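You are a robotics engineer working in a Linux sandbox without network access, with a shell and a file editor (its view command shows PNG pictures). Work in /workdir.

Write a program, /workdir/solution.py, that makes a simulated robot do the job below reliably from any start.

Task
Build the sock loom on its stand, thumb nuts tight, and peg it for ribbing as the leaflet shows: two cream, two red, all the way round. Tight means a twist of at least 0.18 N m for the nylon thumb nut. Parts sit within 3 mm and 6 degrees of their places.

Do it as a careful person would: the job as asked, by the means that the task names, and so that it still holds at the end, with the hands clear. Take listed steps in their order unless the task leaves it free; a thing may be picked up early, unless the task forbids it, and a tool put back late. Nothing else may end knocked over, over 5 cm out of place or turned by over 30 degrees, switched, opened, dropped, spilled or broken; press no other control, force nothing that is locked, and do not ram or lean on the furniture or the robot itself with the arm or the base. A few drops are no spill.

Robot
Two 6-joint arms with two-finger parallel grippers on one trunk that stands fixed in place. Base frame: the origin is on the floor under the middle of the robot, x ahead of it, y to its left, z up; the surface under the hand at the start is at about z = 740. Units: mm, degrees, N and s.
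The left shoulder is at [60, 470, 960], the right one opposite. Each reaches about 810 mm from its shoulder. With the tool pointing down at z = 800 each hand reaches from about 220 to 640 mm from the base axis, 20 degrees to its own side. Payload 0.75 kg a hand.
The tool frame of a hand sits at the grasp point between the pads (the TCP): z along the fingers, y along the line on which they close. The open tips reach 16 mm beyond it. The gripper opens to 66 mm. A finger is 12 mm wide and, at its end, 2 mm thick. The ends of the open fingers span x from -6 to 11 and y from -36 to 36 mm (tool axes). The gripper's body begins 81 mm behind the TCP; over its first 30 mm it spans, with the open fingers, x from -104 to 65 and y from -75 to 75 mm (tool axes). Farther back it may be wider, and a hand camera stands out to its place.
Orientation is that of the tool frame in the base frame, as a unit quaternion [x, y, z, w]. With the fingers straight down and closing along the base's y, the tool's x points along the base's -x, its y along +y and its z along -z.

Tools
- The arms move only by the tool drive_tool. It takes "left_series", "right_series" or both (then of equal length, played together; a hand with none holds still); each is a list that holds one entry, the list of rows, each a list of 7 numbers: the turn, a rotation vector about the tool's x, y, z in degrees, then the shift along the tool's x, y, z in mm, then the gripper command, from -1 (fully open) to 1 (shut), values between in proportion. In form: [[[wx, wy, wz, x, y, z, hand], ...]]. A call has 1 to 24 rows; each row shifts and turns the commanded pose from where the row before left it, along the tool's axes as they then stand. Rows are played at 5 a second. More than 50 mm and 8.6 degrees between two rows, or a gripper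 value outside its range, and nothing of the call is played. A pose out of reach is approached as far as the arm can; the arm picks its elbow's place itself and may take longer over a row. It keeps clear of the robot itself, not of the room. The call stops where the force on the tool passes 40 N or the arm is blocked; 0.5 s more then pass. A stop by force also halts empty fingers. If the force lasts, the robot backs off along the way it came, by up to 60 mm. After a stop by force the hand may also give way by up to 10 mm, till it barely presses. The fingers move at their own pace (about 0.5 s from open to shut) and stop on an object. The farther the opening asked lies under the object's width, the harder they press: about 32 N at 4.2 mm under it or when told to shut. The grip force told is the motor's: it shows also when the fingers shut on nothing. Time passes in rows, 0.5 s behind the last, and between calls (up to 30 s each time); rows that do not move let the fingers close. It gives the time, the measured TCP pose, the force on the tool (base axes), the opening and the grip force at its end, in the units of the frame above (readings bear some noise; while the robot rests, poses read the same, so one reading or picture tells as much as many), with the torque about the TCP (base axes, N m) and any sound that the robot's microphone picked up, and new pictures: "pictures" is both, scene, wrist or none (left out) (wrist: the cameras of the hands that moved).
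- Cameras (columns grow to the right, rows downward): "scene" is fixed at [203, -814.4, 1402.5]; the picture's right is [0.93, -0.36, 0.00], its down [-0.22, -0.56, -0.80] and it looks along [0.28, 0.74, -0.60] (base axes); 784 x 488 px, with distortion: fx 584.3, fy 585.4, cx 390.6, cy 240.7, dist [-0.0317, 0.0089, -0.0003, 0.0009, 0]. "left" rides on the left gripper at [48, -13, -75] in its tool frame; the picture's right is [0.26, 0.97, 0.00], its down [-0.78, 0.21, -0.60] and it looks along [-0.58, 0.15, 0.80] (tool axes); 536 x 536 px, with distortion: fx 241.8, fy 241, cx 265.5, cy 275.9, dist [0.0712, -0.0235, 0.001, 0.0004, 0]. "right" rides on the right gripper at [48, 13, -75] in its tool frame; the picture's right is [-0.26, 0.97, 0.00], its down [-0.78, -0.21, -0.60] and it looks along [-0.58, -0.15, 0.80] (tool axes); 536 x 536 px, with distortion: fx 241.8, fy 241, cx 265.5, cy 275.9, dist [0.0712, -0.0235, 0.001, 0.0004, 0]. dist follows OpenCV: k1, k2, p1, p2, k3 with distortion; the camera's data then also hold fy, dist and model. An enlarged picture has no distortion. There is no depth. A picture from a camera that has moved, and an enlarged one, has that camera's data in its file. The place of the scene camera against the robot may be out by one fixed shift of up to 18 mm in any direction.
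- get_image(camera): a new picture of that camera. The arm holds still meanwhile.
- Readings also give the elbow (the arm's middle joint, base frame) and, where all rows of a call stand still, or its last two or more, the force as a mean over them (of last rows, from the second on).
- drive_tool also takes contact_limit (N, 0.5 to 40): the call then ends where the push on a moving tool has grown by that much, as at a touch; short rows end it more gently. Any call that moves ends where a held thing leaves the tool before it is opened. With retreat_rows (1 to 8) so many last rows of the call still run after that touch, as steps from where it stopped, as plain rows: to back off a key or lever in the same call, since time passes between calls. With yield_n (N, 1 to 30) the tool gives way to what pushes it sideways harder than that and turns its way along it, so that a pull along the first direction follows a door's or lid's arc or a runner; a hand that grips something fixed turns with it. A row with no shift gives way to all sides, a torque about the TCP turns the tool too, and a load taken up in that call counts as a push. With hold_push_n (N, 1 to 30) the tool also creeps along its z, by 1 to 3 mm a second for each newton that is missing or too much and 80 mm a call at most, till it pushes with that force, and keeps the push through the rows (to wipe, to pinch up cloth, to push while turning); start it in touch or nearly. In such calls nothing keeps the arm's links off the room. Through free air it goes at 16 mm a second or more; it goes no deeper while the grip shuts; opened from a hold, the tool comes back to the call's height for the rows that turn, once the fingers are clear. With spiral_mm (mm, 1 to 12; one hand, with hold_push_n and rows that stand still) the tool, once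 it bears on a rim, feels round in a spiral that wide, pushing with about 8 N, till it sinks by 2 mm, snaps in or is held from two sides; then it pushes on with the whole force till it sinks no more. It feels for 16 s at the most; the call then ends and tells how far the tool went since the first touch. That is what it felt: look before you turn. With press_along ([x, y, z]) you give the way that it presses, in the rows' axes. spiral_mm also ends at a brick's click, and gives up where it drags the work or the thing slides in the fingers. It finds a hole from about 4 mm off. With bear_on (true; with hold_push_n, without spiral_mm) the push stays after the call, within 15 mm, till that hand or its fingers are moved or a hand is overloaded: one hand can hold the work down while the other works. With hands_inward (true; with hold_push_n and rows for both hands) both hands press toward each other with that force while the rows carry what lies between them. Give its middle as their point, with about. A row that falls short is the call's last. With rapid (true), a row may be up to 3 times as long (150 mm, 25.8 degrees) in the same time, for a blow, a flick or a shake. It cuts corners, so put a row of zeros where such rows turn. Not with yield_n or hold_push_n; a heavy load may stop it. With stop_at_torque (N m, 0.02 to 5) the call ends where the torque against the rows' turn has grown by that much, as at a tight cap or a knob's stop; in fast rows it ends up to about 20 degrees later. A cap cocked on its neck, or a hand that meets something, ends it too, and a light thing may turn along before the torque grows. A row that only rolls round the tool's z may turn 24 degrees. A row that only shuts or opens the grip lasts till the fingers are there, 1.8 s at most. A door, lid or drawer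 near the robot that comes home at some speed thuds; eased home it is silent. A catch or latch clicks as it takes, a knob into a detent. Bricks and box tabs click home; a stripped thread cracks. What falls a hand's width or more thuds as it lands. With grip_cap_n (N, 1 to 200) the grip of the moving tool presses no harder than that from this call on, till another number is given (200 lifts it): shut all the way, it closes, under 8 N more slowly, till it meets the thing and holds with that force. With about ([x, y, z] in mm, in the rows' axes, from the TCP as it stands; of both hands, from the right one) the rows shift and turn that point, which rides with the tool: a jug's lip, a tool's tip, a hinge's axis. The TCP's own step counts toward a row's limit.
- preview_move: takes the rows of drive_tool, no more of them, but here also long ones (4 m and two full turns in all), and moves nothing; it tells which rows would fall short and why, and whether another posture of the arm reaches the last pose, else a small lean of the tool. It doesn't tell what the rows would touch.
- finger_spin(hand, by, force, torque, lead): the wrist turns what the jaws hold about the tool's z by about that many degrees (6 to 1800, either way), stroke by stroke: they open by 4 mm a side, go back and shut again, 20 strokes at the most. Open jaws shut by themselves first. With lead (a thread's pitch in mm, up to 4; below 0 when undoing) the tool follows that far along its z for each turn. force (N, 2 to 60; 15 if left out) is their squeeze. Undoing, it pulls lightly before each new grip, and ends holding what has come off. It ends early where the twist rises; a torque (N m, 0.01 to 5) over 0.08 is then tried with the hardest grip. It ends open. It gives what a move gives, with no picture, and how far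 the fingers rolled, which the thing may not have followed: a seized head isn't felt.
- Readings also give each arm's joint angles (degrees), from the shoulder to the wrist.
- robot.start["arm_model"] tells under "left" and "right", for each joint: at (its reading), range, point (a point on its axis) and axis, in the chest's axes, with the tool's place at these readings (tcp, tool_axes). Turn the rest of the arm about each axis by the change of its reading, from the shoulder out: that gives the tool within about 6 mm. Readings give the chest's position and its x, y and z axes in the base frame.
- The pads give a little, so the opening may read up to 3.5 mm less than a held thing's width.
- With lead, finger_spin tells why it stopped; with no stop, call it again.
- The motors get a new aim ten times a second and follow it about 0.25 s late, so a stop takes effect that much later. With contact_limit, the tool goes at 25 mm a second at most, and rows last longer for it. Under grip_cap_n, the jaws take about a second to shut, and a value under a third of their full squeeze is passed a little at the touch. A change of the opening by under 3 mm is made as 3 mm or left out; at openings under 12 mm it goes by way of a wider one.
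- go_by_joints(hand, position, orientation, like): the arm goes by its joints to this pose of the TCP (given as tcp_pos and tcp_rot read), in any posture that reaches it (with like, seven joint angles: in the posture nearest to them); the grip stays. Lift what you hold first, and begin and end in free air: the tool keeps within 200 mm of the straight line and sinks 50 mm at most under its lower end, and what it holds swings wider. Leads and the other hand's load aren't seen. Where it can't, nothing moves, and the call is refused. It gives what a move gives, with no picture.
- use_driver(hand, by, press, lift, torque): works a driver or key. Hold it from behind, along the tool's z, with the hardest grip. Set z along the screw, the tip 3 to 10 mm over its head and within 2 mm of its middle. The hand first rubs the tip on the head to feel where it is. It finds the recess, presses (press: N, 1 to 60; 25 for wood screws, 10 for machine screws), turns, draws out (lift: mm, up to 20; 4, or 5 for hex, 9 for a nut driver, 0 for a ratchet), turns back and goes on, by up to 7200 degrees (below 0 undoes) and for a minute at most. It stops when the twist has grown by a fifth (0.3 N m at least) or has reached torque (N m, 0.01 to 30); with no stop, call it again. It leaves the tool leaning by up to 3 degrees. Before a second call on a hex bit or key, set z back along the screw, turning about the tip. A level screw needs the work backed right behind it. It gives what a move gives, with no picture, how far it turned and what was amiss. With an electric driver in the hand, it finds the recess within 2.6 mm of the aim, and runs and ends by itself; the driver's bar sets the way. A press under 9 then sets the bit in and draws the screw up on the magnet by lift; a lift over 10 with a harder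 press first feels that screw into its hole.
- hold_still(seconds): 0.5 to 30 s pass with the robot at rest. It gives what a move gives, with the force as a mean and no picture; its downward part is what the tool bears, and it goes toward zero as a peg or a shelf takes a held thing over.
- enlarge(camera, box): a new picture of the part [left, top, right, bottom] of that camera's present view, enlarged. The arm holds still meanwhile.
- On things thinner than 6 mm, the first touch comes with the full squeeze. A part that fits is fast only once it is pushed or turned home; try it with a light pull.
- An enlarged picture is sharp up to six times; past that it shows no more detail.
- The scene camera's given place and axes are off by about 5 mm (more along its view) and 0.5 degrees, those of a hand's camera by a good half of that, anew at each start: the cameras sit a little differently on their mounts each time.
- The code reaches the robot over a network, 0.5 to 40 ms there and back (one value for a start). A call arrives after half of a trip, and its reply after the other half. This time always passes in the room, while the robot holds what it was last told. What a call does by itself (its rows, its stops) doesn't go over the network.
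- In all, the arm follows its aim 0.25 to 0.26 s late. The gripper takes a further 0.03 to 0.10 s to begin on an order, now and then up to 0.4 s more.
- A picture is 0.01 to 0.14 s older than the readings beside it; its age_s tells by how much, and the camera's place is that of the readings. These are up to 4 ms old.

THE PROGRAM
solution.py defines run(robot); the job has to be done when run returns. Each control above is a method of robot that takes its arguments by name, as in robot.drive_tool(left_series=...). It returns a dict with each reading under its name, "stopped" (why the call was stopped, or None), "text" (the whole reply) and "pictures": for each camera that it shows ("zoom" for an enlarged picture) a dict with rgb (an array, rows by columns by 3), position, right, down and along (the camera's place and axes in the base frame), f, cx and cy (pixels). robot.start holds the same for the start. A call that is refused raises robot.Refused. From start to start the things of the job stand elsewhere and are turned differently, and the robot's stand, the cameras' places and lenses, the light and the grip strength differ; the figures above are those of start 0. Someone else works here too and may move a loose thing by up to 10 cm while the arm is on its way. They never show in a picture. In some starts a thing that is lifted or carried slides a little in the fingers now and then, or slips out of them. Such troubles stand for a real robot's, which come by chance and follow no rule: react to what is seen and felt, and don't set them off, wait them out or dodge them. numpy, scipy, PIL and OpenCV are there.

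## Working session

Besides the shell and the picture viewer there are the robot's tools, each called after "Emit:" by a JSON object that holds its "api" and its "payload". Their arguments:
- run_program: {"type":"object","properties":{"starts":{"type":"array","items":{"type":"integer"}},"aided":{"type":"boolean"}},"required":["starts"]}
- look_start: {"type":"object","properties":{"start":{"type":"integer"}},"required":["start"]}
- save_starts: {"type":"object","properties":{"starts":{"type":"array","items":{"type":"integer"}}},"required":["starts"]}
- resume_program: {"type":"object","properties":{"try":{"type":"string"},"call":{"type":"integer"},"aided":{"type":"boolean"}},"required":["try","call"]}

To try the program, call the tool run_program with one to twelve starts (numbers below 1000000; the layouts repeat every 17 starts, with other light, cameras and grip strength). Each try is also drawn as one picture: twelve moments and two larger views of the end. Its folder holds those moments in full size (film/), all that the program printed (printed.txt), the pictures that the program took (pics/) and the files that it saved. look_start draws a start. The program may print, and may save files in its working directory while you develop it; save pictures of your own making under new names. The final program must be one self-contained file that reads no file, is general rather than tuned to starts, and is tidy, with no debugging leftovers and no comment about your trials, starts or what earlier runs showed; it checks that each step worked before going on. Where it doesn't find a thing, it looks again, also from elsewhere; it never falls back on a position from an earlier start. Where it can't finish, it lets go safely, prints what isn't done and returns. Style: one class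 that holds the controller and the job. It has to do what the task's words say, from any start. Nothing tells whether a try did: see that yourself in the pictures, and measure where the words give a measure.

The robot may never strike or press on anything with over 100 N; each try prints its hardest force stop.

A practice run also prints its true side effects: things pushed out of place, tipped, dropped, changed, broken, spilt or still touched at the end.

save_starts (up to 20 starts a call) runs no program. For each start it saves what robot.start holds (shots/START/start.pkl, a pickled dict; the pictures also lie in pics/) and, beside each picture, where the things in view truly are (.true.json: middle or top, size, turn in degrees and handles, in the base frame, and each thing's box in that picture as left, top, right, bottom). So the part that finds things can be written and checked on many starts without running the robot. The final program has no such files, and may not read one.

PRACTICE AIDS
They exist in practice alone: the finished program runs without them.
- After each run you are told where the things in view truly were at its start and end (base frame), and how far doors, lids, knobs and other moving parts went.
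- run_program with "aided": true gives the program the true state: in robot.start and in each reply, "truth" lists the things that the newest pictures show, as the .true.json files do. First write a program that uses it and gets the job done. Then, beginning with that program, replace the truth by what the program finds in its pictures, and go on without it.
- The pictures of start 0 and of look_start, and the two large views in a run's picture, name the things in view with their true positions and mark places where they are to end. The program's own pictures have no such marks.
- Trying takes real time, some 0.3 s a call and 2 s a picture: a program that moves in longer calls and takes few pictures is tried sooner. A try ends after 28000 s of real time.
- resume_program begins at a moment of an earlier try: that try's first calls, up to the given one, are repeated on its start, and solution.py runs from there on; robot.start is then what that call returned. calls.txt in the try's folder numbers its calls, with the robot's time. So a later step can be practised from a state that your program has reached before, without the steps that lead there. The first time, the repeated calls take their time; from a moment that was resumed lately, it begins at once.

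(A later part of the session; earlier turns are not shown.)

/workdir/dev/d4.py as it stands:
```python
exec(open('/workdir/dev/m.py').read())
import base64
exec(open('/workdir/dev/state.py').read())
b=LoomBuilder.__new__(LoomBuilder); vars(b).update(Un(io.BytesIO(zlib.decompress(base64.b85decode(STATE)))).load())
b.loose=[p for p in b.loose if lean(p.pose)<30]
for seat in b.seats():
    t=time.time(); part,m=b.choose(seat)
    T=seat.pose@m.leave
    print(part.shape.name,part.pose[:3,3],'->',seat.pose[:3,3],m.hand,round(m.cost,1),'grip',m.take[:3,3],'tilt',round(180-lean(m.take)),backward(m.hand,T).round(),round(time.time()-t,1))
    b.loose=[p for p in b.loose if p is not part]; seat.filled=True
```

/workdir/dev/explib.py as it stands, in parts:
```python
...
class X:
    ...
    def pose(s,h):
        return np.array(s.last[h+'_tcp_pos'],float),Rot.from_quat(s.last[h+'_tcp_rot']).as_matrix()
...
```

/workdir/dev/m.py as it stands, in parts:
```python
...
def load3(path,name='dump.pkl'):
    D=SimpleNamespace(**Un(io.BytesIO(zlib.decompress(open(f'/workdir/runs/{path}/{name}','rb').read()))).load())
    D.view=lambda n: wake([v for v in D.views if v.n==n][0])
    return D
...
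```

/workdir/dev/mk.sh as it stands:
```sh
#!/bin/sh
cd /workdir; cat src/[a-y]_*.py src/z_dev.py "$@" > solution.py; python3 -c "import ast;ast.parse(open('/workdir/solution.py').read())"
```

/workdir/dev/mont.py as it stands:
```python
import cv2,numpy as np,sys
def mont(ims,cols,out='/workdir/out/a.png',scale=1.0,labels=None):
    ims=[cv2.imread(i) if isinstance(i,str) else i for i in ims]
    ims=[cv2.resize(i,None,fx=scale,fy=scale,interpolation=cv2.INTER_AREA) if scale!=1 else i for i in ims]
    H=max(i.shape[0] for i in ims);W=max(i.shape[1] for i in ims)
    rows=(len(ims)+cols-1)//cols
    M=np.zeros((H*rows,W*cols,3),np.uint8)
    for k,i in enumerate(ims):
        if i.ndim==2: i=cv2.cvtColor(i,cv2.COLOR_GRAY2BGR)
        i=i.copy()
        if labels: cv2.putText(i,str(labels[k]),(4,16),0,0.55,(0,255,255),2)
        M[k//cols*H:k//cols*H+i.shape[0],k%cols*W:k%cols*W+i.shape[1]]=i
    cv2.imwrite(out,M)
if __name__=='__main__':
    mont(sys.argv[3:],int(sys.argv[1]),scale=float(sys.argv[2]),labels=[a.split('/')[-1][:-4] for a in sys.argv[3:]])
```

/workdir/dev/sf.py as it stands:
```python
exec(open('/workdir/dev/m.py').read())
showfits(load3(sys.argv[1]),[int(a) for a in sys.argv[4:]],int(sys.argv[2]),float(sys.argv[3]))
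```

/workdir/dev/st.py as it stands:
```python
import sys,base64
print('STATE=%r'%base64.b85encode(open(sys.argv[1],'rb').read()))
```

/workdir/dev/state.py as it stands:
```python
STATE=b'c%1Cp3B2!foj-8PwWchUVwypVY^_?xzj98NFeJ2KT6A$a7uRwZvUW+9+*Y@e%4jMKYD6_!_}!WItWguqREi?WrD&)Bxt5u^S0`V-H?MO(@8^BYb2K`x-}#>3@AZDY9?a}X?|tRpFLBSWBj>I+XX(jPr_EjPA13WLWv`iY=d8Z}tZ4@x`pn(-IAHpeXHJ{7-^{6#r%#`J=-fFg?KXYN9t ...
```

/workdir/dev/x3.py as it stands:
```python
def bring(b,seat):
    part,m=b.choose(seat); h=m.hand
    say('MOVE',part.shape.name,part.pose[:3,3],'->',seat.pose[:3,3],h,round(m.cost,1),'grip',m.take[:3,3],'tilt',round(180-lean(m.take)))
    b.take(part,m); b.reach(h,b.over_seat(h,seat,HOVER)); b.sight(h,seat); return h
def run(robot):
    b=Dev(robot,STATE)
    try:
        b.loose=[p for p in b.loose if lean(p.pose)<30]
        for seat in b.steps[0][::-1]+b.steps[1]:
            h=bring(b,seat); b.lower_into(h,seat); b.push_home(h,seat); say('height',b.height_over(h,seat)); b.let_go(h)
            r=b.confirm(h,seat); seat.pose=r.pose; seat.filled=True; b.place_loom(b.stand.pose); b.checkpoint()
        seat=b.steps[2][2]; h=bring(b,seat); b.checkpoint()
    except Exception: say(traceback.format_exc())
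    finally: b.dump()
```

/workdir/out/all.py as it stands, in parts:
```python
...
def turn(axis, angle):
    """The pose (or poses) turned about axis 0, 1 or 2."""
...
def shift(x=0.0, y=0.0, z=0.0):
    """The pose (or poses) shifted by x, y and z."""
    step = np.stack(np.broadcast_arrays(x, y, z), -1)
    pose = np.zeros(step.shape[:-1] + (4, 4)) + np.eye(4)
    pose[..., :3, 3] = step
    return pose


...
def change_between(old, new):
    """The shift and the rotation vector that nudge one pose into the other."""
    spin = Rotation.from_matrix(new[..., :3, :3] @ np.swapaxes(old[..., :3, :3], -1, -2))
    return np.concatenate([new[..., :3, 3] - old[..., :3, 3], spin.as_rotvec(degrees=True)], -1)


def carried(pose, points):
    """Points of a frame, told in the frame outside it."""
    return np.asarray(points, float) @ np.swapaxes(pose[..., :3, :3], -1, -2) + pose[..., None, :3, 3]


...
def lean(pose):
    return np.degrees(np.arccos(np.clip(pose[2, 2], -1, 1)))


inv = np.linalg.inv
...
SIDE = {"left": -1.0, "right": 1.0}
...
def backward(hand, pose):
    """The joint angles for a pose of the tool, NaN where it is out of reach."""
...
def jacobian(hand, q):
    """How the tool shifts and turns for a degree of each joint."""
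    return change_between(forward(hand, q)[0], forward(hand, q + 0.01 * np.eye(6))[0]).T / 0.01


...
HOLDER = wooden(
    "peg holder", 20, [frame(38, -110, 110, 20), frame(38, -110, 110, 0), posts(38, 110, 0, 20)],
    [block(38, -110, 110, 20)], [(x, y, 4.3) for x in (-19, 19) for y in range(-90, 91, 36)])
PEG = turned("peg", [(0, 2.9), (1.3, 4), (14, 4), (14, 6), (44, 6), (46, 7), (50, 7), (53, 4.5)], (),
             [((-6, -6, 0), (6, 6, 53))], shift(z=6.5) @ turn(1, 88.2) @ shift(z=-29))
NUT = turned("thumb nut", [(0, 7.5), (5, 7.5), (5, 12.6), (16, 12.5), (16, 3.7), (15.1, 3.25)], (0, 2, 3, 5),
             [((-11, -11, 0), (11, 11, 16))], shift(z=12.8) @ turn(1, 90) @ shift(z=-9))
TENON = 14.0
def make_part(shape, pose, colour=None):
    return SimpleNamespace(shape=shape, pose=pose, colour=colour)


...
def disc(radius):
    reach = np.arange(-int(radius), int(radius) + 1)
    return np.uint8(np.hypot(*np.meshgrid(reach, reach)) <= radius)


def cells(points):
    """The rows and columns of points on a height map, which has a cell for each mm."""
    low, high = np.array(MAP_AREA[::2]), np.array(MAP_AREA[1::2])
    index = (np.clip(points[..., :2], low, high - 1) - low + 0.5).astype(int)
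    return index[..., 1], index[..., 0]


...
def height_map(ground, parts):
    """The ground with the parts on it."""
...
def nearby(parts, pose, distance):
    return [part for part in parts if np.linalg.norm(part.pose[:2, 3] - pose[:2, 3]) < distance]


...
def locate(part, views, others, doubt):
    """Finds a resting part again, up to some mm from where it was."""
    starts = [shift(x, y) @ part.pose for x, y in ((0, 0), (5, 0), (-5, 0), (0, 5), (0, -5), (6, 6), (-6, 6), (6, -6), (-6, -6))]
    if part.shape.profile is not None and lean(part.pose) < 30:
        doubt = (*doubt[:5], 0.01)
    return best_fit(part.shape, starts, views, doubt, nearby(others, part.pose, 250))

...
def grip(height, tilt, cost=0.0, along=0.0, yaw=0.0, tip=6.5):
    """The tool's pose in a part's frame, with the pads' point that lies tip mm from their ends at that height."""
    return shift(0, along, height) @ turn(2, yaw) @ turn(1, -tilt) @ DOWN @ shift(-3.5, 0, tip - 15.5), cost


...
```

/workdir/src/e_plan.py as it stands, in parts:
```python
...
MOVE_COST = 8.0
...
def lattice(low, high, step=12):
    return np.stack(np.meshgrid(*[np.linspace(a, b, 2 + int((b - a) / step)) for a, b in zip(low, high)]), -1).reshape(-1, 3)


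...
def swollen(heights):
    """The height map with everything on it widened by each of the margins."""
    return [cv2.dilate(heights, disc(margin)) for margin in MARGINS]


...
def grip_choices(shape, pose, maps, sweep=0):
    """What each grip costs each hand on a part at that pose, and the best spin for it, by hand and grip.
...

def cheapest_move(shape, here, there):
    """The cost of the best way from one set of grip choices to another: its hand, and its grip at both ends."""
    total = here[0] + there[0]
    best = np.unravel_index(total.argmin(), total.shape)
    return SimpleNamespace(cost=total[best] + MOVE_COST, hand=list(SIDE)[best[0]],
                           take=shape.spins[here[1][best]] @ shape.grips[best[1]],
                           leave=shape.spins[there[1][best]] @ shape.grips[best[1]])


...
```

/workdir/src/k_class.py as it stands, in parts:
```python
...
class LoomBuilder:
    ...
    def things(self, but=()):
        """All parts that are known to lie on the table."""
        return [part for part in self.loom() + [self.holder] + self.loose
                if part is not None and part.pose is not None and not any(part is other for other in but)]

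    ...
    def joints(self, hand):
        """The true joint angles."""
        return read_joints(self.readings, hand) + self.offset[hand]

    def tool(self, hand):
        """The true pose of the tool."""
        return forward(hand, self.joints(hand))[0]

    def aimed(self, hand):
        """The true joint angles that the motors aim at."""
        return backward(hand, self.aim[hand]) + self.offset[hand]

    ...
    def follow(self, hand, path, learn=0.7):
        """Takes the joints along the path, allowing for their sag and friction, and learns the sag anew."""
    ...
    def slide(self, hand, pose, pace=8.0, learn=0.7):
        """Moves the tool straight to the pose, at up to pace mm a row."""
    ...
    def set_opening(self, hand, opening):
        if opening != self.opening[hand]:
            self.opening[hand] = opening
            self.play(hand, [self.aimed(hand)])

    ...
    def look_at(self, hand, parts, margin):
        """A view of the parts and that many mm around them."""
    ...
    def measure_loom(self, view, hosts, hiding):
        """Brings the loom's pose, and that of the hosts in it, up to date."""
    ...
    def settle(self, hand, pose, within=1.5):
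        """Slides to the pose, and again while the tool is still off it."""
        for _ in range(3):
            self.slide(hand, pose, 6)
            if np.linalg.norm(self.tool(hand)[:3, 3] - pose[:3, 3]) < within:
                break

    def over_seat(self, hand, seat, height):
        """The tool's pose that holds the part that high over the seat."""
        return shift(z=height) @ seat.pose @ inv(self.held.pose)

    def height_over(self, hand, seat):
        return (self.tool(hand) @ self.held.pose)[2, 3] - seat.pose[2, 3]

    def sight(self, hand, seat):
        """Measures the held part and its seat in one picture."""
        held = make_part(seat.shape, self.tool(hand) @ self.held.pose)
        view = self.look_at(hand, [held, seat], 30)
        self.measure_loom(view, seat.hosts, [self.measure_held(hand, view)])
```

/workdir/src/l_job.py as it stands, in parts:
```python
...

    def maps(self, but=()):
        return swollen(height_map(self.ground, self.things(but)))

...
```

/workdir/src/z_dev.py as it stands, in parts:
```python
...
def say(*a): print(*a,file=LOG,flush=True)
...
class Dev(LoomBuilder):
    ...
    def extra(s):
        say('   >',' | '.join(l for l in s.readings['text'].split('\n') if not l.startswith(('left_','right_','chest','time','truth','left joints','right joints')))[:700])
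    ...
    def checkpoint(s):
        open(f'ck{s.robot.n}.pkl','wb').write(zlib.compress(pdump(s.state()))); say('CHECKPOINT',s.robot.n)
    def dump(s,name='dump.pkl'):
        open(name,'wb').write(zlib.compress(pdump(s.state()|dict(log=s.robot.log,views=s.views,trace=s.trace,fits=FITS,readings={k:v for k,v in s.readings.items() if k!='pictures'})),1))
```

```bash
cd /workdir; python3 - <<'E'
s=open('src/e_plan.py').read()
i=s.index('def cheapest_move')
s=s[:i]+'''def cheapest_move(part, here, seat, there, extra=0.0):
    """The best move between two sets of grip choices: its cost, its hand, and its grip at both ends."""
    shape, total = part.shape, here[0] + there[0]
    best = np.unravel_index(total.argmin(), total.shape)
    return SimpleNamespace(part=part, seat=seat, cost=total[best] + MOVE_COST + extra, hand=list(SIDE)[best[0]],
                           take=shape.spins[here[1][best]] @ shape.grips[best[1]],
                           leave=shape.spins[there[1][best]] @ shape.grips[best[1]])


def first_move(parts, seat, rests, maps_without):
    """The first move of the cheapest way to bring one of the parts to the seat, with two rests at the most."""
    shape, maps = seat.shape, maps_without(parts)
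    there = grip_choices(shape, seat.pose, maps, 4 * (shape is NUT))
    heres = [(part, grip_choices(shape, part.pose, maps_without([part]))) for part in parts]
    moves = [cheapest_move(part, here, seat, there) for part, here in heres]
    if min(move.cost for move in moves) > 2 * MOVE_COST + 4 and rests:
        maps = maps_without([])
        between = [grip_choices(shape, rest.pose, maps) for rest in rests]
        tolls = np.array([rest.cost for rest in rests])
        costs = np.array([choices[0].ravel() for choices in between])
        once = (costs + there[0].ravel()).min(1) + MOVE_COST + tolls
        twice = (costs + (costs + once[:, None]).min(0)).min(1) + MOVE_COST + tolls
        moves += [cheapest_move(part, here, rest, choices, onward) for part, here in heres
                  for rest, choices, onward in zip(rests, between, np.minimum(once, twice))]
    return min(moves, key=lambda move: move.cost)
'''
open('src/e_plan.py','w').write(s)
s=open('src/l_job.py').read()
i=s.index('    def maps(self')
s=s[:i]+'''    def maps_without(self, parts):
        return swollen(height_map(self.ground, self.things(but=parts)))

    def rests(self, shape):
        """Free places where a part can be put down to be gripped anew."""
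        x, y, z = self.stand.pose[:3, 3]
        spots = [(x - 128, aside) for aside in range(-160, 161, 40)]
        spots += [(x + ahead, y + aside) for ahead in (-60, 20) for aside in (-200, 200)]
        ways = [turn(2, angle) @ getattr(shape, "lying", np.eye(4)) for angle in range(0, 360, 45)]
        poses = [shift(*spot, z) @ way for spot in spots for way in ways + [np.eye(4)] * (shape is NUT)]
        heights = height_map(self.ground, self.things())
        uneven = cv2.morphologyEx(heights, cv2.MORPH_GRADIENT, disc(9)) + abs(heights - z) > 4
        free = [SimpleNamespace(shape=shape, pose=pose, hosts=None, cost=4 * (lean(pose) > 45)) for pose in poses
                if not uneven[cells(carried(pose, lattice(*shape.boxes[0])))].any()]
        if shape is PEG and self.holder:
            holes = [self.holder.pose @ shift(x, y, HOLDER.level - TENON) for x, y, _ in HOLDER.holes]
            free += [SimpleNamespace(shape=PEG, pose=pose, hosts=[self.holder], cost=2) for pose in holes
                     if not nearby(self.loose, pose, 18)]
        return free

    def choose(self, seat):
        """The first move toward filling the seat."""
        parts = [part for part in self.loose if part.shape is seat.shape and part.colour == seat.colour]
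        return first_move(parts, seat, self.rests(seat.shape), self.maps_without)
'''
open('src/l_job.py','w').write(s)
E
sed -i 's/part,m=b.choose(seat)/m=b.choose(seat); part=m.part/' dev/x3.py dev/d4.py
sed -i "s/T=seat.pose@m.leave/T=m.seat.pose@m.leave/; s/'->',seat.pose\[:3,3\],/'->',seat.pose[:3,3],'' if m.seat is seat else m.seat.pose[:3,3],/" dev/d4.py; python3 dev/d4.py 2>&1 | head -21;  dev/mk.sh dev/state.py dev/x3.py
```

```text
cross bar [342.92 226.46 750.64] -> [433.98  90.22 766.1 ]  left 9.2 grip [ 0.  -3.5 29. ] tilt 0 [  46.   47.   69.   -0.   65. -134.] 0.2
cross bar [593.22 258.32 751.53] -> [434.34 -49.78 766.1 ]  left 17.0 grip [ 0.   22.84 23.89] tilt 45 [ 68.  60.  55. -51.  57. -86.] 0.2
rail [ 490.18 -256.87  749.7 ] -> [470.16  20.32 776.1 ]  right 12.6 grip [-0.   -7.53 17.04] tilt 30 [ 43.  56.  55.  28.  50. 118.] 0.2
rail [ 574.33 -254.78  749.47] -> [398.16  20.13 776.1 ]  right 11.5 grip [ 0.  19.5 20. ] tilt 0 [ 54.  59.  44.  -0.  77. 144.] 0.2
thumb nut [297.1  363.99 750.24] -> [469.96  96.31 796.1 ]  left 8.4 grip [ 3.29 -1.2  19.5 ] tilt 0 [42. 51. 56. -0. 73.  2.] 0.4
thumb nut [393.26 366.47 750.55] -> [470.35 -55.68 796.1 ]  left 16.3 grip [ 3.37  1.94 19.34] tilt 45 [53. 49. 72. -8. 14. 10.] 0.3
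thumb nut [587.63 415.3  751.1 ] -> [397.96  96.13 796.1 ]  left 8.4 grip [ 3.5  0.  19.5] tilt 0 [48. 40. 76. -0. 63. -2.] 0.3
thumb nut [668.04 424.15 737.53] -> [398.35 -55.87 796.1 ] [306.16  40.   748.1 ] left 17.1 grip [ 1.05  0.   20.1 ] tilt 15 [60. 36. 97. -0. 32.  0.] 1.3
peg [ 633.58 -295.89  740.6 ] -> [470.13  32.31 782.1 ]  right 10.4 grip [-1.38 -0.5  50.54] tilt 30 [51. 49. 61. -1. 39.  1.] 0.7
peg [ 526.64 -272.83  750.21] -> [470.07  56.31 782.1 ]  right 14.6 grip [-1.38 -0.5  56.54] tilt 30 [ 47.  58.  43.  19.  55. -41.] 0.6
peg [ 381.35 -136.02  748.85] -> [398.13  32.13 782.1 ]  right 8.7 grip [ 0.68  0.81 50.6 ] tilt 15 [56. 50. 57.  1. 59. -5.] 0.5
peg [ 472.23 -417.12  749.25] -> [398.07  56.13 782.1 ]  right 11.0 grip [ 1.04  0.18 50.6 ] tilt 15 [ 55.  58.  40.   9.  70. -38.] 0.4
peg [ 528.35 -367.11  749.85] -> [446.31 -37.75 781.1 ]  right 9.4 grip [ 0.53  0.91 50.6 ] tilt 15 [48. 44. 68.  1. 53. -2.] 0.3
Traceback (most recent call last):
  File "/workdir/dev/d4.py", line 7, in <module>
    t=time.time(); m=b.choose(seat); part=m.part
                     ~~~~~~~~^^^^^^
  File "/workdir/out/all.py", line 1136, in choose
    return first_move(parts, seat, self.rests(seat.shape), self.maps_without)
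  File "/workdir/out/all.py", line 705, in first_move
    if min(move.cost for move in moves) > 2 * MOVE_COST + 4 and rests:
```

Emit:
{"api": "resume_program", "payload": {"try": "009_start3", "call": 86}}

```text
start 3: the program ran to its end; ended at 253 s after 103 calls; force stops 0; side effects: lm nut0 is still touched; picture: runs/015_start3/film.png
truly, at the start (base frame, mm): loom cross bar middle [345.0, 227.0, 768.0], turned -130.0 degrees; loom cross bar middle [595.0, 258.0, 768.0], turned -178.0 degrees; loom rail middle [491.0, -257.0, 759.0], turned 88.0 degrees; loom rail middle [575.0, -255.0, 759.0], turned -90.0 degrees; knit peg middle [472.0, -417.0, 775.0], turned 164.0 degrees; knit peg middle [528.0, -273.0, 775.0], turned 1.0 degrees; purl peg middle [390.0, -438.0, 766.0], turned 152.0 degrees; purl peg middle [524.0, -400.0, 775.0], turned -163.0 degrees; knit peg middle [529.0, -367.0, 775.0], turned -110.0 degrees; knit peg middle [382.0, -136.0, 775.0], turned 101.0 degrees; purl peg middle [434.0, -345.0, 781.0], turned -77.0 degrees; purl peg middle [634.0, -251.0, 766.0], turned -94.0 degrees; knit peg middle [368.0, -213.0, 775.0], turned -69.0 degrees; knit peg middle [635.0, -296.0, 766.0], turned -36.0 degrees; purl peg middle [367.0, -330.0, 775.0], turned -29.0 degrees; purl peg middle [608.0, -147.0, 775.0], turned 125.0 degrees
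truly, at the end (base frame, mm): loom cross bar middle [433.0, 91.0, 786.0], turned 90.0 degrees; loom cross bar middle [434.0, -49.0, 786.0], turned -90.0 degrees; loom rail middle [469.0, 21.0, 787.0], turned -90.0 degrees; loom rail middle [398.0, 22.0, 787.0], turned 90.0 degrees; knit peg middle [472.0, -417.0, 775.0], turned 164.0 degrees; purl peg middle [390.0, -438.0, 766.0], turned 152.0 degrees; purl peg middle [524.0, -400.0, 775.0], turned -163.0 degrees; knit peg middle [529.0, -367.0, 775.0], turned -110.0 degrees; knit peg middle [382.0, -136.0, 775.0], turned 101.0 degrees; purl peg middle [634.0, -251.0, 766.0], turned -94.0 degrees; knit peg middle [368.0, -213.0, 775.0], turned -69.0 degrees; knit peg middle [635.0, -296.0, 766.0], turned -36.0 degrees; purl peg middle [367.0, -330.0, 775.0], turned -29.0 degrees; purl peg middle [608.0, -147.0, 775.0], turned 125.0 degrees; nylon thumb nut middle [395.0, 96.0, 855.0], turned 27.0 degrees; nylon thumb nut middle [670.0, 424.0, 748.0], turned -103.0 degrees
```

```bash
cd /workdir; cut -c1-150 runs/015_start3/log.txt
```

```text
MOVE cross bar [593.22 258.32 751.53] -> [434.34 -49.78 766.1 ] left 17.0 grip [ 0.   22.84 23.89] tilt 45
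    fit cross bar v89 0.96/348 [-0.67 -0.13  1.19  0.35  0.09  0.29]
90 slide t=99 z=816.4 F [ 1. -0.  4.] w 58.0 [ 0.6  0.6 -0.2  0.1 -0.2 -0.2]
91 slide t=100 z=798.4 F [1. 1. 3.] w 58.0 [ 0.8  1.  -0.3 -0.  -0.2  0. ]
92 slide t=102 z=775.7 F [-12.   2.   4.] w 58.0 [-0.7  0.5 -1.   0.   0.2  0.3]
94 slide t=105 z=832.7 F [ 3. -1. -6.] w 43.5 [-0.3  0.5 -3.2  0.4 -0.  -0.3]
    fit held cross bar v98 0.99/271 [ 0.54  0.99  0.4  -0.02  0.    0.17]
    fit loom v98 0.93/153 [ 1.   -0.1   0.52  0.68  0.26  0.54]
99 slide t=120 z=803.0 F [-7. 16.  3.] w 43.5 [-1.7  0.3 -1.7 -0.1  0.6  0.2]
    fit held cross bar v100 0.98/261 [ 0.    0.03 -0.   -0.06 -0.02 -0.05]
    fit loom v100 0.95/87 [-0.66 -0.69  1.11 -0.05 -0.41 -0.23]
101 slide t=121 z=801.0 F [-0.  2.  2.] w 43.5 [ 0.6  1.2 -0.6 -0.1  0.4  0.5]
102 slide t=122 z=800.8 F [  5. -11.  -6.] w 43.5 [-0.1 -0.1 -0.9 -0.1 -0.1  0. ]
103 slide t=123 z=791.9 F [-5. 12.  4.] w 43.5 [-0.2  0.3  2.3  0.  -0.2  0.1]
104 slide t=125 z=791.2 F [-4.  7.  7.] w 43.5 [ 0.2 -0.4  6.5 -0.1 -0.5  0.3]
height 0.6614271394862499
107 slide t=128 z=851.7 F [-0.  0. -5.] w 58.5 [-0.5 -0.2 -0.5  0.2  0.2  0.1]
    fit loom v109 0.69/237 [-0.21 -0.01 -0.07 -0.29 -0.25 -0.04]
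    fit cross bar v109 0.93/337 [0.15 0.03 0.44 0.09 0.22 0.34]
CHECKPOINT 109
MOVE cross bar [342.92 226.46 750.64] -> [433.64  89.31 768.06] left 9.3 grip [ 0.  -3.5 29. ] tilt 0
    fit cross bar v111 0.96/326 [ 0.31  1.08 -0.58 -0.15  0.14 -0.07]
112 slide t=137 z=819.5 F [ 1. -2.  3.] w 58.0 [-0.1  0.3  0.5  0.2 -0.1  0.1]
113 slide t=138 z=801.2 F [ 2. -2.  4.] w 58.0 [ 0.6  0.5  0.2  0.1 -0.1  0.2]
114 slide t=140 z=779.6 F [-0. -1.  4.] w 58.0 [ 0.1  0.3  0.5  0.1  0.  -0.3]
116 slide t=143 z=839.0 F [-1.  1. -7.] w 43.4 [-2.4  1.1 -0.4 -0.1  0.1 -0.3]
    fit held cross bar v118 0.96/275 [-0.28  0.82  0.35  0.15 -0.07 -0.3 ]
    fit loom v118 0.89/229 [-0.6   0.49 -0.69 -0.17  0.41  0.04]
119 slide t=150 z=811.7 F [ 1. -2.  1.] w 43.4 [ 1.9 -1.8  0.2  0.2 -0.3  0. ]
    fit held cross bar v120 0.95/272 [-0.    0.04 -0.02 -0.14 -0.01  0.02]
    fit loom v120 0.80/78 [ 0.7  -0.46  0.12  0.07 -0.47 -0.17]
121 slide t=151 z=805.8 F [ 11. -12.  -5.] w 43.4 [-0.2  0.1 -1.9 -0.1  0.1 -0.2]
122 slide t=152 z=807.2 F [ 1. -0. -6.] w 43.4 [-0.1  1.4 -0.5  0.4  0.1  0.2]
123 slide t=153 z=807.3 F [ 4. -4. -2.] w 43.4 [ 0.3 -0.6 -0.3 -0.2 -0.  -0.1]
124 slide t=154 z=797.8 F [-5.  4.  4.] w 43.4 [ 0.   0.3  2.1 -0.1 -0.1 -0.1]
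125 slide t=155 z=797.2 F [-8.  8.  8.] w 43.4 [ 0.3  0.2  6.6 -0.  -0.1 -0.1]
height 0.5630072479041246
128 slide t=159 z=857.5 F [ 0.  1. -6.] w 58.4 [-0.9  0.1 -0.   0.1 -0.  -0.2]
    fit loom v130 0.90/288 [-0.13  0.34 -0.06 -0.    0.14 -0.07]
    fit cross bar v130 0.92/320 [ 0.33 -0.33  0.91  0.28 -0.12 -0.08]
CHECKPOINT 130
MOVE rail [ 490.18 -256.87  749.7 ] -> [470.34  19.67 777.24] right 12.7 grip [-0.   -7.53 17.04] tilt 30
    fit rail v135 1.00/417 [ 0.16  0.84 -0.73  0.11 -0.21 -0.12]
136 slide t=172 z=806.3 F [0. 0. 3.] w 32.1 [-0.3  0.3  0.2  0.2 -0.1  0.1]
137 slide t=174 z=787.0 F [-10.  -7.   3.] w 32.1 [ 0.7  1.3 -1.  -0.   0.1  0.2]
138 slide t=175 z=766.3 F [0. 1. 2.] w 32.1 [-0.3  0.2  0.3  0.1 -0.   0.2]
140 slide t=178 z=822.9 F [ 1.  0. -7.] w 21.3 [-0.9 -0.2 -3.  -0.2  0.3 -0.3]
    fit held rail v143 0.85/197 [-0.28 -0.32  0.53  0.21 -0.05  0.17]
    fit loom v143 0.91/441 [-0.41 -0.27 -0.1  -0.24  0.36 -0.07]
144 slide t=189 z=828.9 F [1. 0. 2.] w 21.3 [ 0.4 -2.4 -2.7 -0.5  0.  -0.1]
    fit held rail v145 0.83/192 [ 0.18  0.22 -0.28 -0.41  0.25 -0.12]
    fit loom v145 0.88/444 [-0.11  0.25 -0.98  0.43  0.36  0.17]
146 slide t=190 z=824.0 F [-11.  -9.   2.] w 21.3 [-1.  -0.4 -2.  -0.5  0.1  0. ]
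147 slide t=191 z=825.4 F [ 3.  4. -4.] w 21.3 [ 0.9 -0.5 -0.6 -0.1  0.  -0.1]
148 slide t=192 z=825.6 F [ 9.  8. -3.] w 21.3 [ 0.9 -0.4 -0.4 -0.1  0.  -0.1]
149 slide t=193 z=814.0 F [-3. -4.  2.] w 21.3 [ 0.4 -1.6 -0.  -0.2  0.2 -0.2]
150 slide t=195 z=794.4 F [-10. -10.  10.] w 21.3 [-0.1  1.2  7.4  0.4  0.3  0.1]
151 slide t=197 z=794.0 F [-10. -12.  17.] w 21.3 [ 0.3  1.5 15.   0.9  0.2  0.3]
height 1.1041558904050817
154 slide t=200 z=851.8 F [ 2.  1. -6.] w 32.3 [-0.2 -1.1 -2.9 -0.1  0.1  0. ]
    fit loom v156 0.83/771 [-2.11 -0.05  1.09 -0.64 -0.33 -0.12]
    fit rail v156 0.92/299 [-1.25  0.35 -0.23  0.35  2.16 -0.01]
CHECKPOINT 156
MOVE rail [ 574.33 -254.78  749.47] -> [395.85  19.48 777.08] right 11.4 grip [ 0.  19.5 20. ] tilt 0
    fit rail v159 0.96/307 [ 0.08 -0.12  0.89 -0.82  0.06 -0.36]
160 slide t=211 z=812.0 F [ 1. -0.  3.] w 32.1 [-0.1  0.7  1.9  0.6  0.   0.3]
161 slide t=212 z=792.3 F [-0.  0.  3.] w 32.1 [ 0.   1.1  0.2 -0.1 -0.1  0.3]
162 slide t=214 z=770.7 F [0. 1. 3.] w 32.1 [ 0.2  0.6  0.6  0.1  0.1 -0. ]
164 slide t=217 z=824.6 F [ 2.  1. -6.] w 21.3 [-1.7 -0.9 -4.8 -0.3  0.4 -0.1]
    fit held rail v167 0.85/157 [ 0.17 -0.03  0.4   0.05 -0.19  0.04]
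    fit loom v167 0.80/293 [ 0.84  0.58  0.47  0.19 -1.09  0.07]
168 slide t=226 z=832.3 F [10. 12. -2.] w 21.3 [ 0.3 -1.2 -1.9 -0.1  0.5 -0.3]
    fit held rail v169 0.86/159 [-0.01 -0.   -0.02  0.05 -0.05  0.  ]
    fit loom v169 0.87/188 [-0.35  0.24  0.18  0.14  0.08 -0.05]
170 slide t=227 z=827.3 F [11. 14. -2.] w 21.3 [-1.3 -1.  -3.  -0.4  0.1  0.1]
171 slide t=228 z=831.1 F [-2. -3. -4.] w 21.3 [-1.   0.1  0.7 -0.2  0.2 -0. ]
172 slide t=229 z=827.2 F [12. 16. -3.] w 21.3 [-1.1 -1.  -3.2 -0.1  0.1 -0. ]
173 slide t=230 z=820.9 F [ -8. -13.   0.] w 21.3 [-0.   0.9  2.6  0.2 -0.1  0. ]
174 slide t=232 z=798.2 F [-1. -2.  8.] w 21.3 [ 0.7  1.4  6.9  0.4 -0.3  0.1]
height 1.0013761588866146
177 slide t=236 z=859.7 F [ 3.  4. -5.] w 32.3 [ 0.7  0.3  0.2 -0.  -0.1 -0.1]
    fit loom v179 0.86/435 [ 0.53  0.08 -0.14 -0.04  0.17  0.08]
    fit rail v179 0.99/264 [0.35 1.08 0.62 0.21 0.93 0.02]
CHECKPOINT 179
MOVE thumb nut [297.1  363.99 750.24] -> [395.71  96.09 797.12] left 8.5 grip [ 3.29 -1.2  19.5 ] tilt 0
    fit thumb nut v182 0.96/73 [-0.46  1.62  2.03  0.07 -0.15  0.  ]
183 slide t=245 z=811.2 F [1. 0. 4.] w 35.0 [-0.3  0.3 -0.6  0.1  0.2  0. ]
184 slide t=246 z=793.4 F [3. 0. 4.] w 35.0 [-0.1  0.4 -0.4  0.2  0.1  0.1]
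185 slide t=248 z=772.4 F [ 2. -0.  4.] w 35.0 [-0.4 -0.5  0.6 -0.2 -0.2 -0.1]
187 slide t=250 z=834.0 F [ 0.  0. -5.] w 23.1 [-1.3 -0.4  1.8 -0.3 -0.3 -0.2]
    fit held thumb nut v189 1.00/56 [-0.6   0.71  1.64  0.73  0.19 -0.  ]
    fit loom v189 0.84/538 [ 0.51  0.85 -0.44 -0.49 -0.04 -0.02]
CHECKPOINT 189
```

```bash
cd /workdir; cat > dev/d5.py <<'E'
exec(open('/workdir/dev/m.py').read())
D=load3('015_start3'); A=[];B=[]
for n,h,aim,q,F,T,sag in D.trace:
    J=jacobian(h,q-D.offset[h]); J=np.degrees(J*np.array([1e-3]*3+[np.pi/180]*3)[:,None])
    A.append(np.radians(aim-q)); B.append(-J.T@np.r_[F,T])
A=np.array(A);B=np.array(B)
for j in range(6):
    k=np.polyfit(A[:,j],B[:,j],1); print(j,k,np.std(B[:,j]-np.polyval(k,A[:,j])).round(3),np.std(B[:,j]).round(3),np.degrees(np.std(A[:,j])).round(2))
print(np.array([t[6] for t in D.trace])[::6])
E
python3 dev/d5.py
cat > dev/x4.py <<'E'
def run(robot):
    b=Dev(robot,STATE); h='left'; seat=b.steps[2][2]
    def st(tag):
        e=change_between(seat.pose,b.tool(h)@b.held.pose); say(b.robot.n,tag,'off',e[:5],'q6',round(b.joints(h)[5],1),'F',b.readings[h+'_wrist_force'],'T',b.readings[h+'_torque'],b.readings[h+'_width'])
    try:
        b.slide(h,b.over_seat(h,seat,18)); b.sight(h,seat); b.settle(h,b.over_seat(h,seat,13),1.0); st('above')
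        for z in (7,3,-1,-5):
            b.slide(h,b.over_seat(h,seat,z),3,learn=0); st(z); b.extra()
        b.sight(h,seat); st('seen'); b.checkpoint()
        for k in range(3):
            b.readings=b.robot.finger_spin(hand=h,by=360,lead=1.0,torque=0.25); st('spin'); b.extra()
            v=b.look_at(h,[seat],25); r=locate(seat,[v],b.things(),(2,2,6,3,3,3))
    except Exception: say(traceback.format_exc())
    finally: b.dump()
E
python3 dev/st.py runs/015_start3/ck189.pkl > dev/state.py; dev/mk.sh dev/state.py dev/x4.py
```

```text
0 [34.29  0.07] 0.624 0.64 0.24
1 [87.33  1.72] 1.51 2.036 0.9
2 [157.91   0.71] 1.426 2.005 0.51
3 [20.59 -0.01] 0.241 0.264 0.3
4 [37.89 -0.06] 1.557 1.571 0.31
5 [6.54 0.01] 0.049 0.061 0.31
[[ 0.   -1.3  -0.5   0.    0.    0.  ]
 [ 0.1  -1.47 -0.54  0.2   0.07  0.17]
 [ 0.09 -1.61 -0.53 -0.37 -0.03  0.16]
 [-0.08 -1.01 -0.28 -0.11 -0.14  0.03]
 [-0.01 -1.29 -0.43  0.12 -0.12 -0.16]
 [ 0.07 -1.4  -0.61  0.09  0.   -0.08]
 [-0.08 -1.   -0.77 -0.09  0.15 -0.02]
 [-0.05 -1.3  -0.7   0.08  0.11 -0.02]
 [-0.05 -1.6  -0.36  0.33 -0.03 -0.24]
 [-0.01 -1.33 -0.49  0.1  -0.09 -0.03]
 [ 0.09 -1.74  0.42 -0.07 -0.29 -0.04]
 [-0.06 -1.86 -0.1  -0.03 -0.27 -0.12]
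 [ 0.27 -0.79 -0.13  0.01 -0.3   0.28]]
```

Emit:
{"api": "resume_program", "payload": {"try": "015_start3", "call": 189}}

```text
start 3: the program ran to its end; ended at 370 s after 16 calls; force stops 0; side effects: lm rail1 is still touched; lm nut0 is still touched; picture: runs/016_start3/film.png
truly, at the start (base frame, mm): loom cross bar middle [345.0, 227.0, 768.0], turned -130.0 degrees; loom cross bar middle [595.0, 258.0, 768.0], turned -178.0 degrees; loom rail middle [491.0, -257.0, 759.0], turned 88.0 degrees; loom rail middle [575.0, -255.0, 759.0], turned -90.0 degrees; knit peg middle [472.0, -417.0, 775.0], turned 164.0 degrees; knit peg middle [528.0, -273.0, 775.0], turned 1.0 degrees; purl peg middle [390.0, -438.0, 766.0], turned 152.0 degrees; purl peg middle [524.0, -400.0, 775.0], turned -163.0 degrees; knit peg middle [529.0, -367.0, 775.0], turned -110.0 degrees; knit peg middle [382.0, -136.0, 775.0], turned 101.0 degrees; purl peg middle [434.0, -345.0, 781.0], turned -77.0 degrees; purl peg middle [634.0, -251.0, 766.0], turned -94.0 degrees; knit peg middle [368.0, -213.0, 775.0], turned -69.0 degrees; knit peg middle [635.0, -296.0, 766.0], turned -36.0 degrees; purl peg middle [367.0, -330.0, 775.0], turned -29.0 degrees; purl peg middle [608.0, -147.0, 775.0], turned 125.0 degrees
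truly, at the end (base frame, mm): loom cross bar middle [435.0, 89.0, 787.0], turned 90.0 degrees; loom cross bar middle [436.0, -50.0, 786.0], turned -89.0 degrees; loom rail middle [471.0, 20.0, 787.0], turned -90.0 degrees; loom rail middle [400.0, 20.0, 788.0], turned 90.0 degrees; knit peg middle [472.0, -417.0, 775.0], turned 164.0 degrees; purl peg middle [390.0, -438.0, 766.0], turned 152.0 degrees; purl peg middle [524.0, -400.0, 775.0], turned -163.0 degrees; knit peg middle [529.0, -367.0, 775.0], turned -110.0 degrees; knit peg middle [382.0, -136.0, 775.0], turned 101.0 degrees; purl peg middle [634.0, -251.0, 766.0], turned -94.0 degrees; knit peg middle [368.0, -213.0, 775.0], turned -69.0 degrees; knit peg middle [635.0, -296.0, 766.0], turned -36.0 degrees; purl peg middle [367.0, -330.0, 775.0], turned -29.0 degrees; purl peg middle [608.0, -147.0, 775.0], turned 125.0 degrees; nylon thumb nut middle [399.0, 95.0, 810.0], turned 112.0 degrees; nylon thumb nut middle [670.0, 424.0, 748.0], turned -103.0 degrees
```

```bash
cd /workdir; cut -c1-450 runs/016_start3/log.txt; wc -l runs/015_start3/calls.txt
```

```text
190 slide t=255 z=834.4 F [ 1. -1.  4.] w 23.1 [-0.1 -1.4 -0.8 -0.   0.   0. ]
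    fit held thumb nut v191 0.98/55 [-0.05  0.13  0.15 -0.37  0.14  0.  ]
    fit loom v191 0.75/365 [ 0.6  -0.21  0.45 -0.34  0.01  0.1 ]
192 slide t=257 z=831.6 F [ 3. -5.  0.] w 23.1 [ 0.9 -0.6  1.2  0.  -0.2  0.1]
193 slide t=258 z=829.5 F [ 5. -7.  0.] w 23.1 [-0.6  0.  -0.9 -0.   0.1 -0.2]
194 slide t=259 z=829.5 F [-2.  2. -1.] w 23.1 [-0.7  0.2 -0.9  0.   0.1 -0. ]
194 above off [-0.78  0.19 12.11  0.03  0.13] q6 8.8 F [-1.5, 1.8, -1.0] T [0.07, 0.12, -0.04] 23.1
195 slide t=260 z=825.7 F [-3.  2.  4.] w 23.1 [ 0.1  0.1  1.3  0.1  0.  -0.1]
195 7 off [0.12 0.16 8.31 0.13 0.05] q6 8.8 F [-2.7, 2.1, 4.1] T [0.05, 0.3, -0.02] 23.1
   > 
196 slide t=261 z=825.4 F [-1.  1. 10.] w 23.1 [ 0.4 -0.1  5.   0.  -0.  -0.1]
196 3 off [ 0.42 -0.05  8.04  0.04 -0.03] q6 8.8 F [-0.6, 1.3, 9.6] T [0.32, 0.35, -0.03] 23.1
   > 
197 slide t=262 z=825.3 F [-1.  1. 15.] w 23.0 [ 0.6 -0.2  8.9  0.  -0.1 -0.1]
197 -1 off [ 0.65 -0.2   7.94  0.01 -0.11] q6 8.8 F [-1.1, 0.6, 14.9] T [0.39, 0.38, 0.02] 23.0
   > 
198 slide t=264 z=825.4 F [-3.  4. 19.] w 23.0 [ 1.1 -0.6 13.1 -0.1 -0.3 -0.1]
198 -5 off [ 1.25 -0.64  8.08 -0.11 -0.26] q6 8.8 F [-2.7, 3.6, 18.9] T [0.44, 0.44, -0.02] 23.0
   > 
    fit held thumb nut v199 1.00/56 [ 0.16  0.03 -0.07 -0.09  1.27  0.  ]
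    fit loom v199 0.65/274 [ 0.86 -0.02  0.48 -0.08  0.78  0.07]
199 seen off [-0.4  -0.23  7.28  0.85 -0.12] q6 8.8 F [-2.7, 3.6, 18.9] T [0.44, 0.44, -0.02] 23.0
CHECKPOINT 199
200 spin off [-0.83 -2.29  2.25  3.31 -2.66] q6 -158.0 F [3.3, -4.8, 1.9] T [0.24, 0.0, 0.11] 23.5
   > fingers rolled: 163.0 | strokes: 5 | stopped: the arm has no room for the strokes
    fit thumb nut v201 0.98/53 [-0.58 -2.47  6.85  1.12 -0.18 -0.  ]
202 spin off [-4.47 -6.88 -4.04 -3.61  1.05] q6 -176.9 F [3.2, -2.8, 4.7] T [-0.14, 0.02, -0.07] 32.9
   > fingers rolled: 134.0 | strokes: 3 | stopped: the grip shut on nothing
    fit thumb nut v203 0.99/68 [-2.54 -2.66  6.71  1.22 -0.22  0.  ]
204 spin off [-5.26 -4.54 -3.5  -3.29  0.61] q6 -176.9 F [2.7, -1.8, 5.4] T [0.26, 0.31, -0.05] 29.0
   > fingers rolled: 0.0 | strokes: 0 | stopped: the jaws are shut, and hold nothing
    fit thumb nut v205 0.98/59 [-1.82 -3.52  7.06  1.82 -0.59 -0.  ]
189 runs/015_start3/calls.txt
```

```bash
cd /workdir; python3 dev/sf.py 016_start3 3 .62 191 199 205; tail -3 runs/016_start3/calls.txt; cat runs/016_start3/printed.txt | head
```

```text
203 367.5 s enlarge
204 369.6 s finger_spin
205 369.7 s enlarge
```

View /workdir/out/a.png

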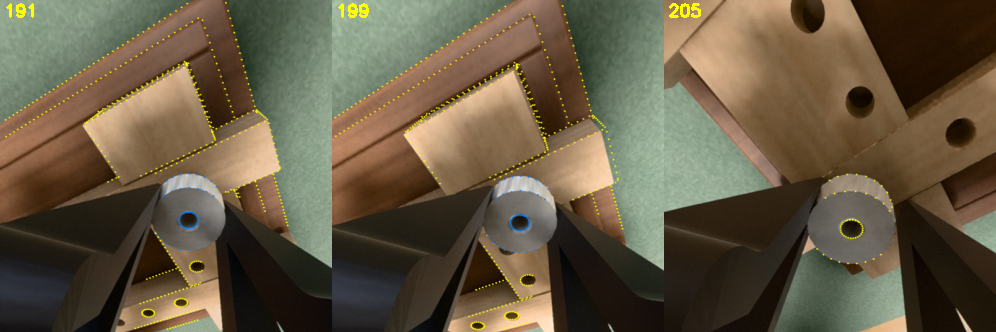

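```bash
cd /workdir; cat > dev/x4.py <<'E'
def run(robot):
    b=Dev(robot,STATE); h='left'; seat=b.steps[2][2]
    b.slide=lambda *a,**k: LoomBuilder.slide(b,*a,**k)
    def st(tag):
        e=change_between(seat.pose,b.tool(h)@b.held.pose); say(b.robot.n,tag,'off',e[:5].round(1),'q6',round(b.joints(h)[5],1),'lag',round((b.aimed(h)-b.joints(h))[5],2),'F',np.round(b.readings[h+'_wrist_force']),'T',b.readings[h+'_torque'],b.readings[h+'_width'],[l for l in b.readings['text'].split('\n') if 'sound' in l or 'heard' in l])
    G=inv(b.held.pose)
    def P(a,z): return shift(z=z)@seat.pose@turn(2,a)@G
    try:
        a=0; z=7.3
        b.slide(h,P(0,z-2),learn=0); st('relieved')
        for k in range(12):
            end=-140
            for e in np.linspace(a,end,5)[1:]:
                b.follow(h,backward(h,P(np.linspace(a,e,11)[1:],z-2.5)),learn=0); a=e; st(f'turn{k}')
                z=b.height_over(h,seat)
                if abs(b.readings[h+'_torque'][2])>.15: break
            else:
                b.follow(h,[b.joints(h)],learn=0); b.set_opening(h,35)
                b.follow(h,backward(h,P(np.linspace(a,140,40)[1:],z))); a=140; st('back')
                v=b.look_at(h,[seat],25); b.measure_loom(v,seat.hosts,[seat]); r=locate(make_part(NUT,shift(z=z)@seat.pose),[v],b.things(),(2,2,4,1,1,3)); z=r.pose[2,3]-seat.pose[2,3]; say('SEEN z',z)
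                b.settle(h,P(a,z),1); b.set_opening(h,0); st('grip'); b.checkpoint()
                continue
            break
    except Exception: say(traceback.format_exc())
    finally: b.dump()
E
python3 dev/st.py runs/016_start3/ck199.pkl > dev/state.py; dev/mk.sh dev/state.py dev/x4.py
```

```text
(no output)
```

Emit:
{"api": "resume_program", "payload": {"try": "016_start3", "call": 199}}

```text
start 3: the program crashed; ended at 276 s after 5 calls; force stops 0; side effects: lm nut0 is still touched; picture: runs/017_start3/film.png
truly, at the start (base frame, mm): loom cross bar middle [345.0, 227.0, 768.0], turned -130.0 degrees; loom cross bar middle [595.0, 258.0, 768.0], turned -178.0 degrees; loom rail middle [491.0, -257.0, 759.0], turned 88.0 degrees; loom rail middle [575.0, -255.0, 759.0], turned -90.0 degrees; knit peg middle [472.0, -417.0, 775.0], turned 164.0 degrees; knit peg middle [528.0, -273.0, 775.0], turned 1.0 degrees; purl peg middle [390.0, -438.0, 766.0], turned 152.0 degrees; purl peg middle [524.0, -400.0, 775.0], turned -163.0 degrees; knit peg middle [529.0, -367.0, 775.0], turned -110.0 degrees; knit peg middle [382.0, -136.0, 775.0], turned 101.0 degrees; purl peg middle [434.0, -345.0, 781.0], turned -77.0 degrees; purl peg middle [634.0, -251.0, 766.0], turned -94.0 degrees; knit peg middle [368.0, -213.0, 775.0], turned -69.0 degrees; knit peg middle [635.0, -296.0, 766.0], turned -36.0 degrees; purl peg middle [367.0, -330.0, 775.0], turned -29.0 degrees; purl peg middle [608.0, -147.0, 775.0], turned 125.0 degrees
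truly, at the end (base frame, mm): loom cross bar middle [435.0, 90.0, 787.0], turned 90.0 degrees; loom cross bar middle [434.0, -49.0, 786.0], turned -90.0 degrees; loom rail middle [471.0, 21.0, 787.0], turned -90.0 degrees; loom rail middle [399.0, 20.0, 787.0], turned 90.0 degrees; knit peg middle [472.0, -417.0, 775.0], turned 164.0 degrees; purl peg middle [390.0, -438.0, 766.0], turned 152.0 degrees; purl peg middle [524.0, -400.0, 775.0], turned -163.0 degrees; knit peg middle [529.0, -367.0, 775.0], turned -110.0 degrees; knit peg middle [382.0, -136.0, 775.0], turned 101.0 degrees; purl peg middle [634.0, -251.0, 766.0], turned -94.0 degrees; knit peg middle [368.0, -213.0, 775.0], turned -69.0 degrees; knit peg middle [635.0, -296.0, 766.0], turned -36.0 degrees; purl peg middle [367.0, -330.0, 775.0], turned -29.0 degrees; purl peg middle [608.0, -147.0, 775.0], turned 125.0 degrees; nylon thumb nut middle [399.0, 97.0, 811.0], turned -112.0 degrees; nylon thumb nut middle [670.0, 424.0, 748.0], turned -103.0 degrees
Traceback (most recent call last):
  File "solution.py", line 1219, in run
    finally: b.dump()
             ~~~~~~^^
  File "solution.py", line 1193, in dump
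    open(name,'wb').write(zlib.compress(pdump(s.state()|dict(log=s.robot.log,views=s.views,trace=s.trace,fits=FITS,readings={k:v for k,v in s.readings.items() if k!='pictures'})),1))
                                        ~~~~~^^^^^^^^^^^^^^^^^^^^^^^^^^^^^^^^^^^^^^^^^^^^^^^^^^^^^^^^^^^^^^^^^^^^^^^^^^^^^^^^^^^^^^^^^^^^^^^^^^^^^^^^^^^^^^^^^^^^^^^^^^^^^^^^^^^^^
  File "solution.py", line 1158, in pdump
    f=io.BytesIO(); Pk(f).dump(o); return f.getvalue()
                    ~~~~~~~~~~^^^
AttributeError: Can't get local object 'run.<locals>.<lambda>'
```

```bash
cd /workdir; cut -c1-170 runs/017_start3/log.txt | tail -70
```

```text
200 relieved off [-0.7 -0.1  7.7  0.4 -0. ] q6 8.6 lag -0.39 F [ 5. -9.  1.] T [0.39, 0.04, 0.05] 23.0 []
201 turn0 off [-0.5  0.5  7.6 -0.1 -0.4] q6 -27.5 lag -0.14 F [ 2. -4. -2.] T [0.0, -0.19, 0.07] 23.0 []
202 turn0 off [ 0.3 -0.5  7.4 -0.1 -1.2] q6 -63.2 lag -0.13 F [-4.  3.  6.] T [0.16, -0.04, 0.1] 23.0 []
203 turn0 off [ 0.1 -0.7  7.3  0.  -1.9] q6 -98.3 lag -0.34 F [-8.  8.  5.] T [-0.05, 0.12, 0.13] 23.0 []
204 turn0 off [-0.2 -1.7  7.4  0.  -2. ] q6 -133.0 lag -0.49 F [-6.  4.  6.] T [0.05, 0.11, 0.16] 23.0 []
```

```bash
cd /workdir; python3 - <<'E'
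s=open('dev/x4.py').read()
s=s.replace("    b.slide=lambda *a,**k: LoomBuilder.slide(b,*a,**k)\n","    Dev.slide=LoomBuilder.slide\n")
s=s.replace(">.15",">.4").replace("np.linspace(a,end,5)[1:]","np.linspace(a,end,4)[1:]").replace("np.linspace(a,e,11)","np.linspace(a,e,15)")
s=s.replace("b.set_opening(h,35)","b.set_opening(h,35); G=grip(10.5,0)[0]; G=inv(seat.pose)@shift(*seat.pose[:3,3])@turn(2,-48)@G; b.held.pose=inv(G)")
open('dev/x4.py','w').write(s)
E
dev/mk.sh dev/state.py dev/x4.py
```

```text
(no output)
```

Emit:
{"api": "resume_program", "payload": {"try": "016_start3", "call": 199}}

```text
start 3: the program ran to its end; ended at 469 s after 92 calls; force stops 0; side effects: lm nut0 is still touched; picture: runs/018_start3/film.png
truly, at the start (base frame, mm): loom cross bar middle [345.0, 227.0, 768.0], turned -130.0 degrees; loom cross bar middle [595.0, 258.0, 768.0], turned -178.0 degrees; loom rail middle [491.0, -257.0, 759.0], turned 88.0 degrees; loom rail middle [575.0, -255.0, 759.0], turned -90.0 degrees; knit peg middle [472.0, -417.0, 775.0], turned 164.0 degrees; knit peg middle [528.0, -273.0, 775.0], turned 1.0 degrees; purl peg middle [390.0, -438.0, 766.0], turned 152.0 degrees; purl peg middle [524.0, -400.0, 775.0], turned -163.0 degrees; knit peg middle [529.0, -367.0, 775.0], turned -110.0 degrees; knit peg middle [382.0, -136.0, 775.0], turned 101.0 degrees; purl peg middle [434.0, -345.0, 781.0], turned -77.0 degrees; purl peg middle [634.0, -251.0, 766.0], turned -94.0 degrees; knit peg middle [368.0, -213.0, 775.0], turned -69.0 degrees; knit peg middle [635.0, -296.0, 766.0], turned -36.0 degrees; purl peg middle [367.0, -330.0, 775.0], turned -29.0 degrees; purl peg middle [608.0, -147.0, 775.0], turned 125.0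 degrees
truly, at the end (base frame, mm): loom cross bar middle [433.0, 90.0, 786.0], turned 91.0 degrees; loom cross bar middle [434.0, -49.0, 786.0], turned -89.0 degrees; loom rail middle [469.0, 21.0, 787.0], turned -90.0 degrees; loom rail middle [397.0, 20.0, 787.0], turned 91.0 degrees; knit peg middle [472.0, -417.0, 775.0], turned 164.0 degrees; purl peg middle [390.0, -438.0, 766.0], turned 152.0 degrees; purl peg middle [524.0, -400.0, 775.0], turned -163.0 degrees; knit peg middle [529.0, -367.0, 775.0], turned -110.0 degrees; knit peg middle [382.0, -136.0, 775.0], turned 101.0 degrees; purl peg middle [634.0, -251.0, 766.0], turned -94.0 degrees; knit peg middle [368.0, -213.0, 775.0], turned -69.0 degrees; knit peg middle [635.0, -296.0, 766.0], turned -36.0 degrees; purl peg middle [367.0, -330.0, 775.0], turned -29.0 degrees; purl peg middle [608.0, -147.0, 775.0], turned 125.0 degrees; nylon thumb nut middle [397.0, 96.0, 805.0], turned -24.0 degrees; nylon thumb nut middle [670.0, 424.0, 748.0], turned -103.0 degrees
```

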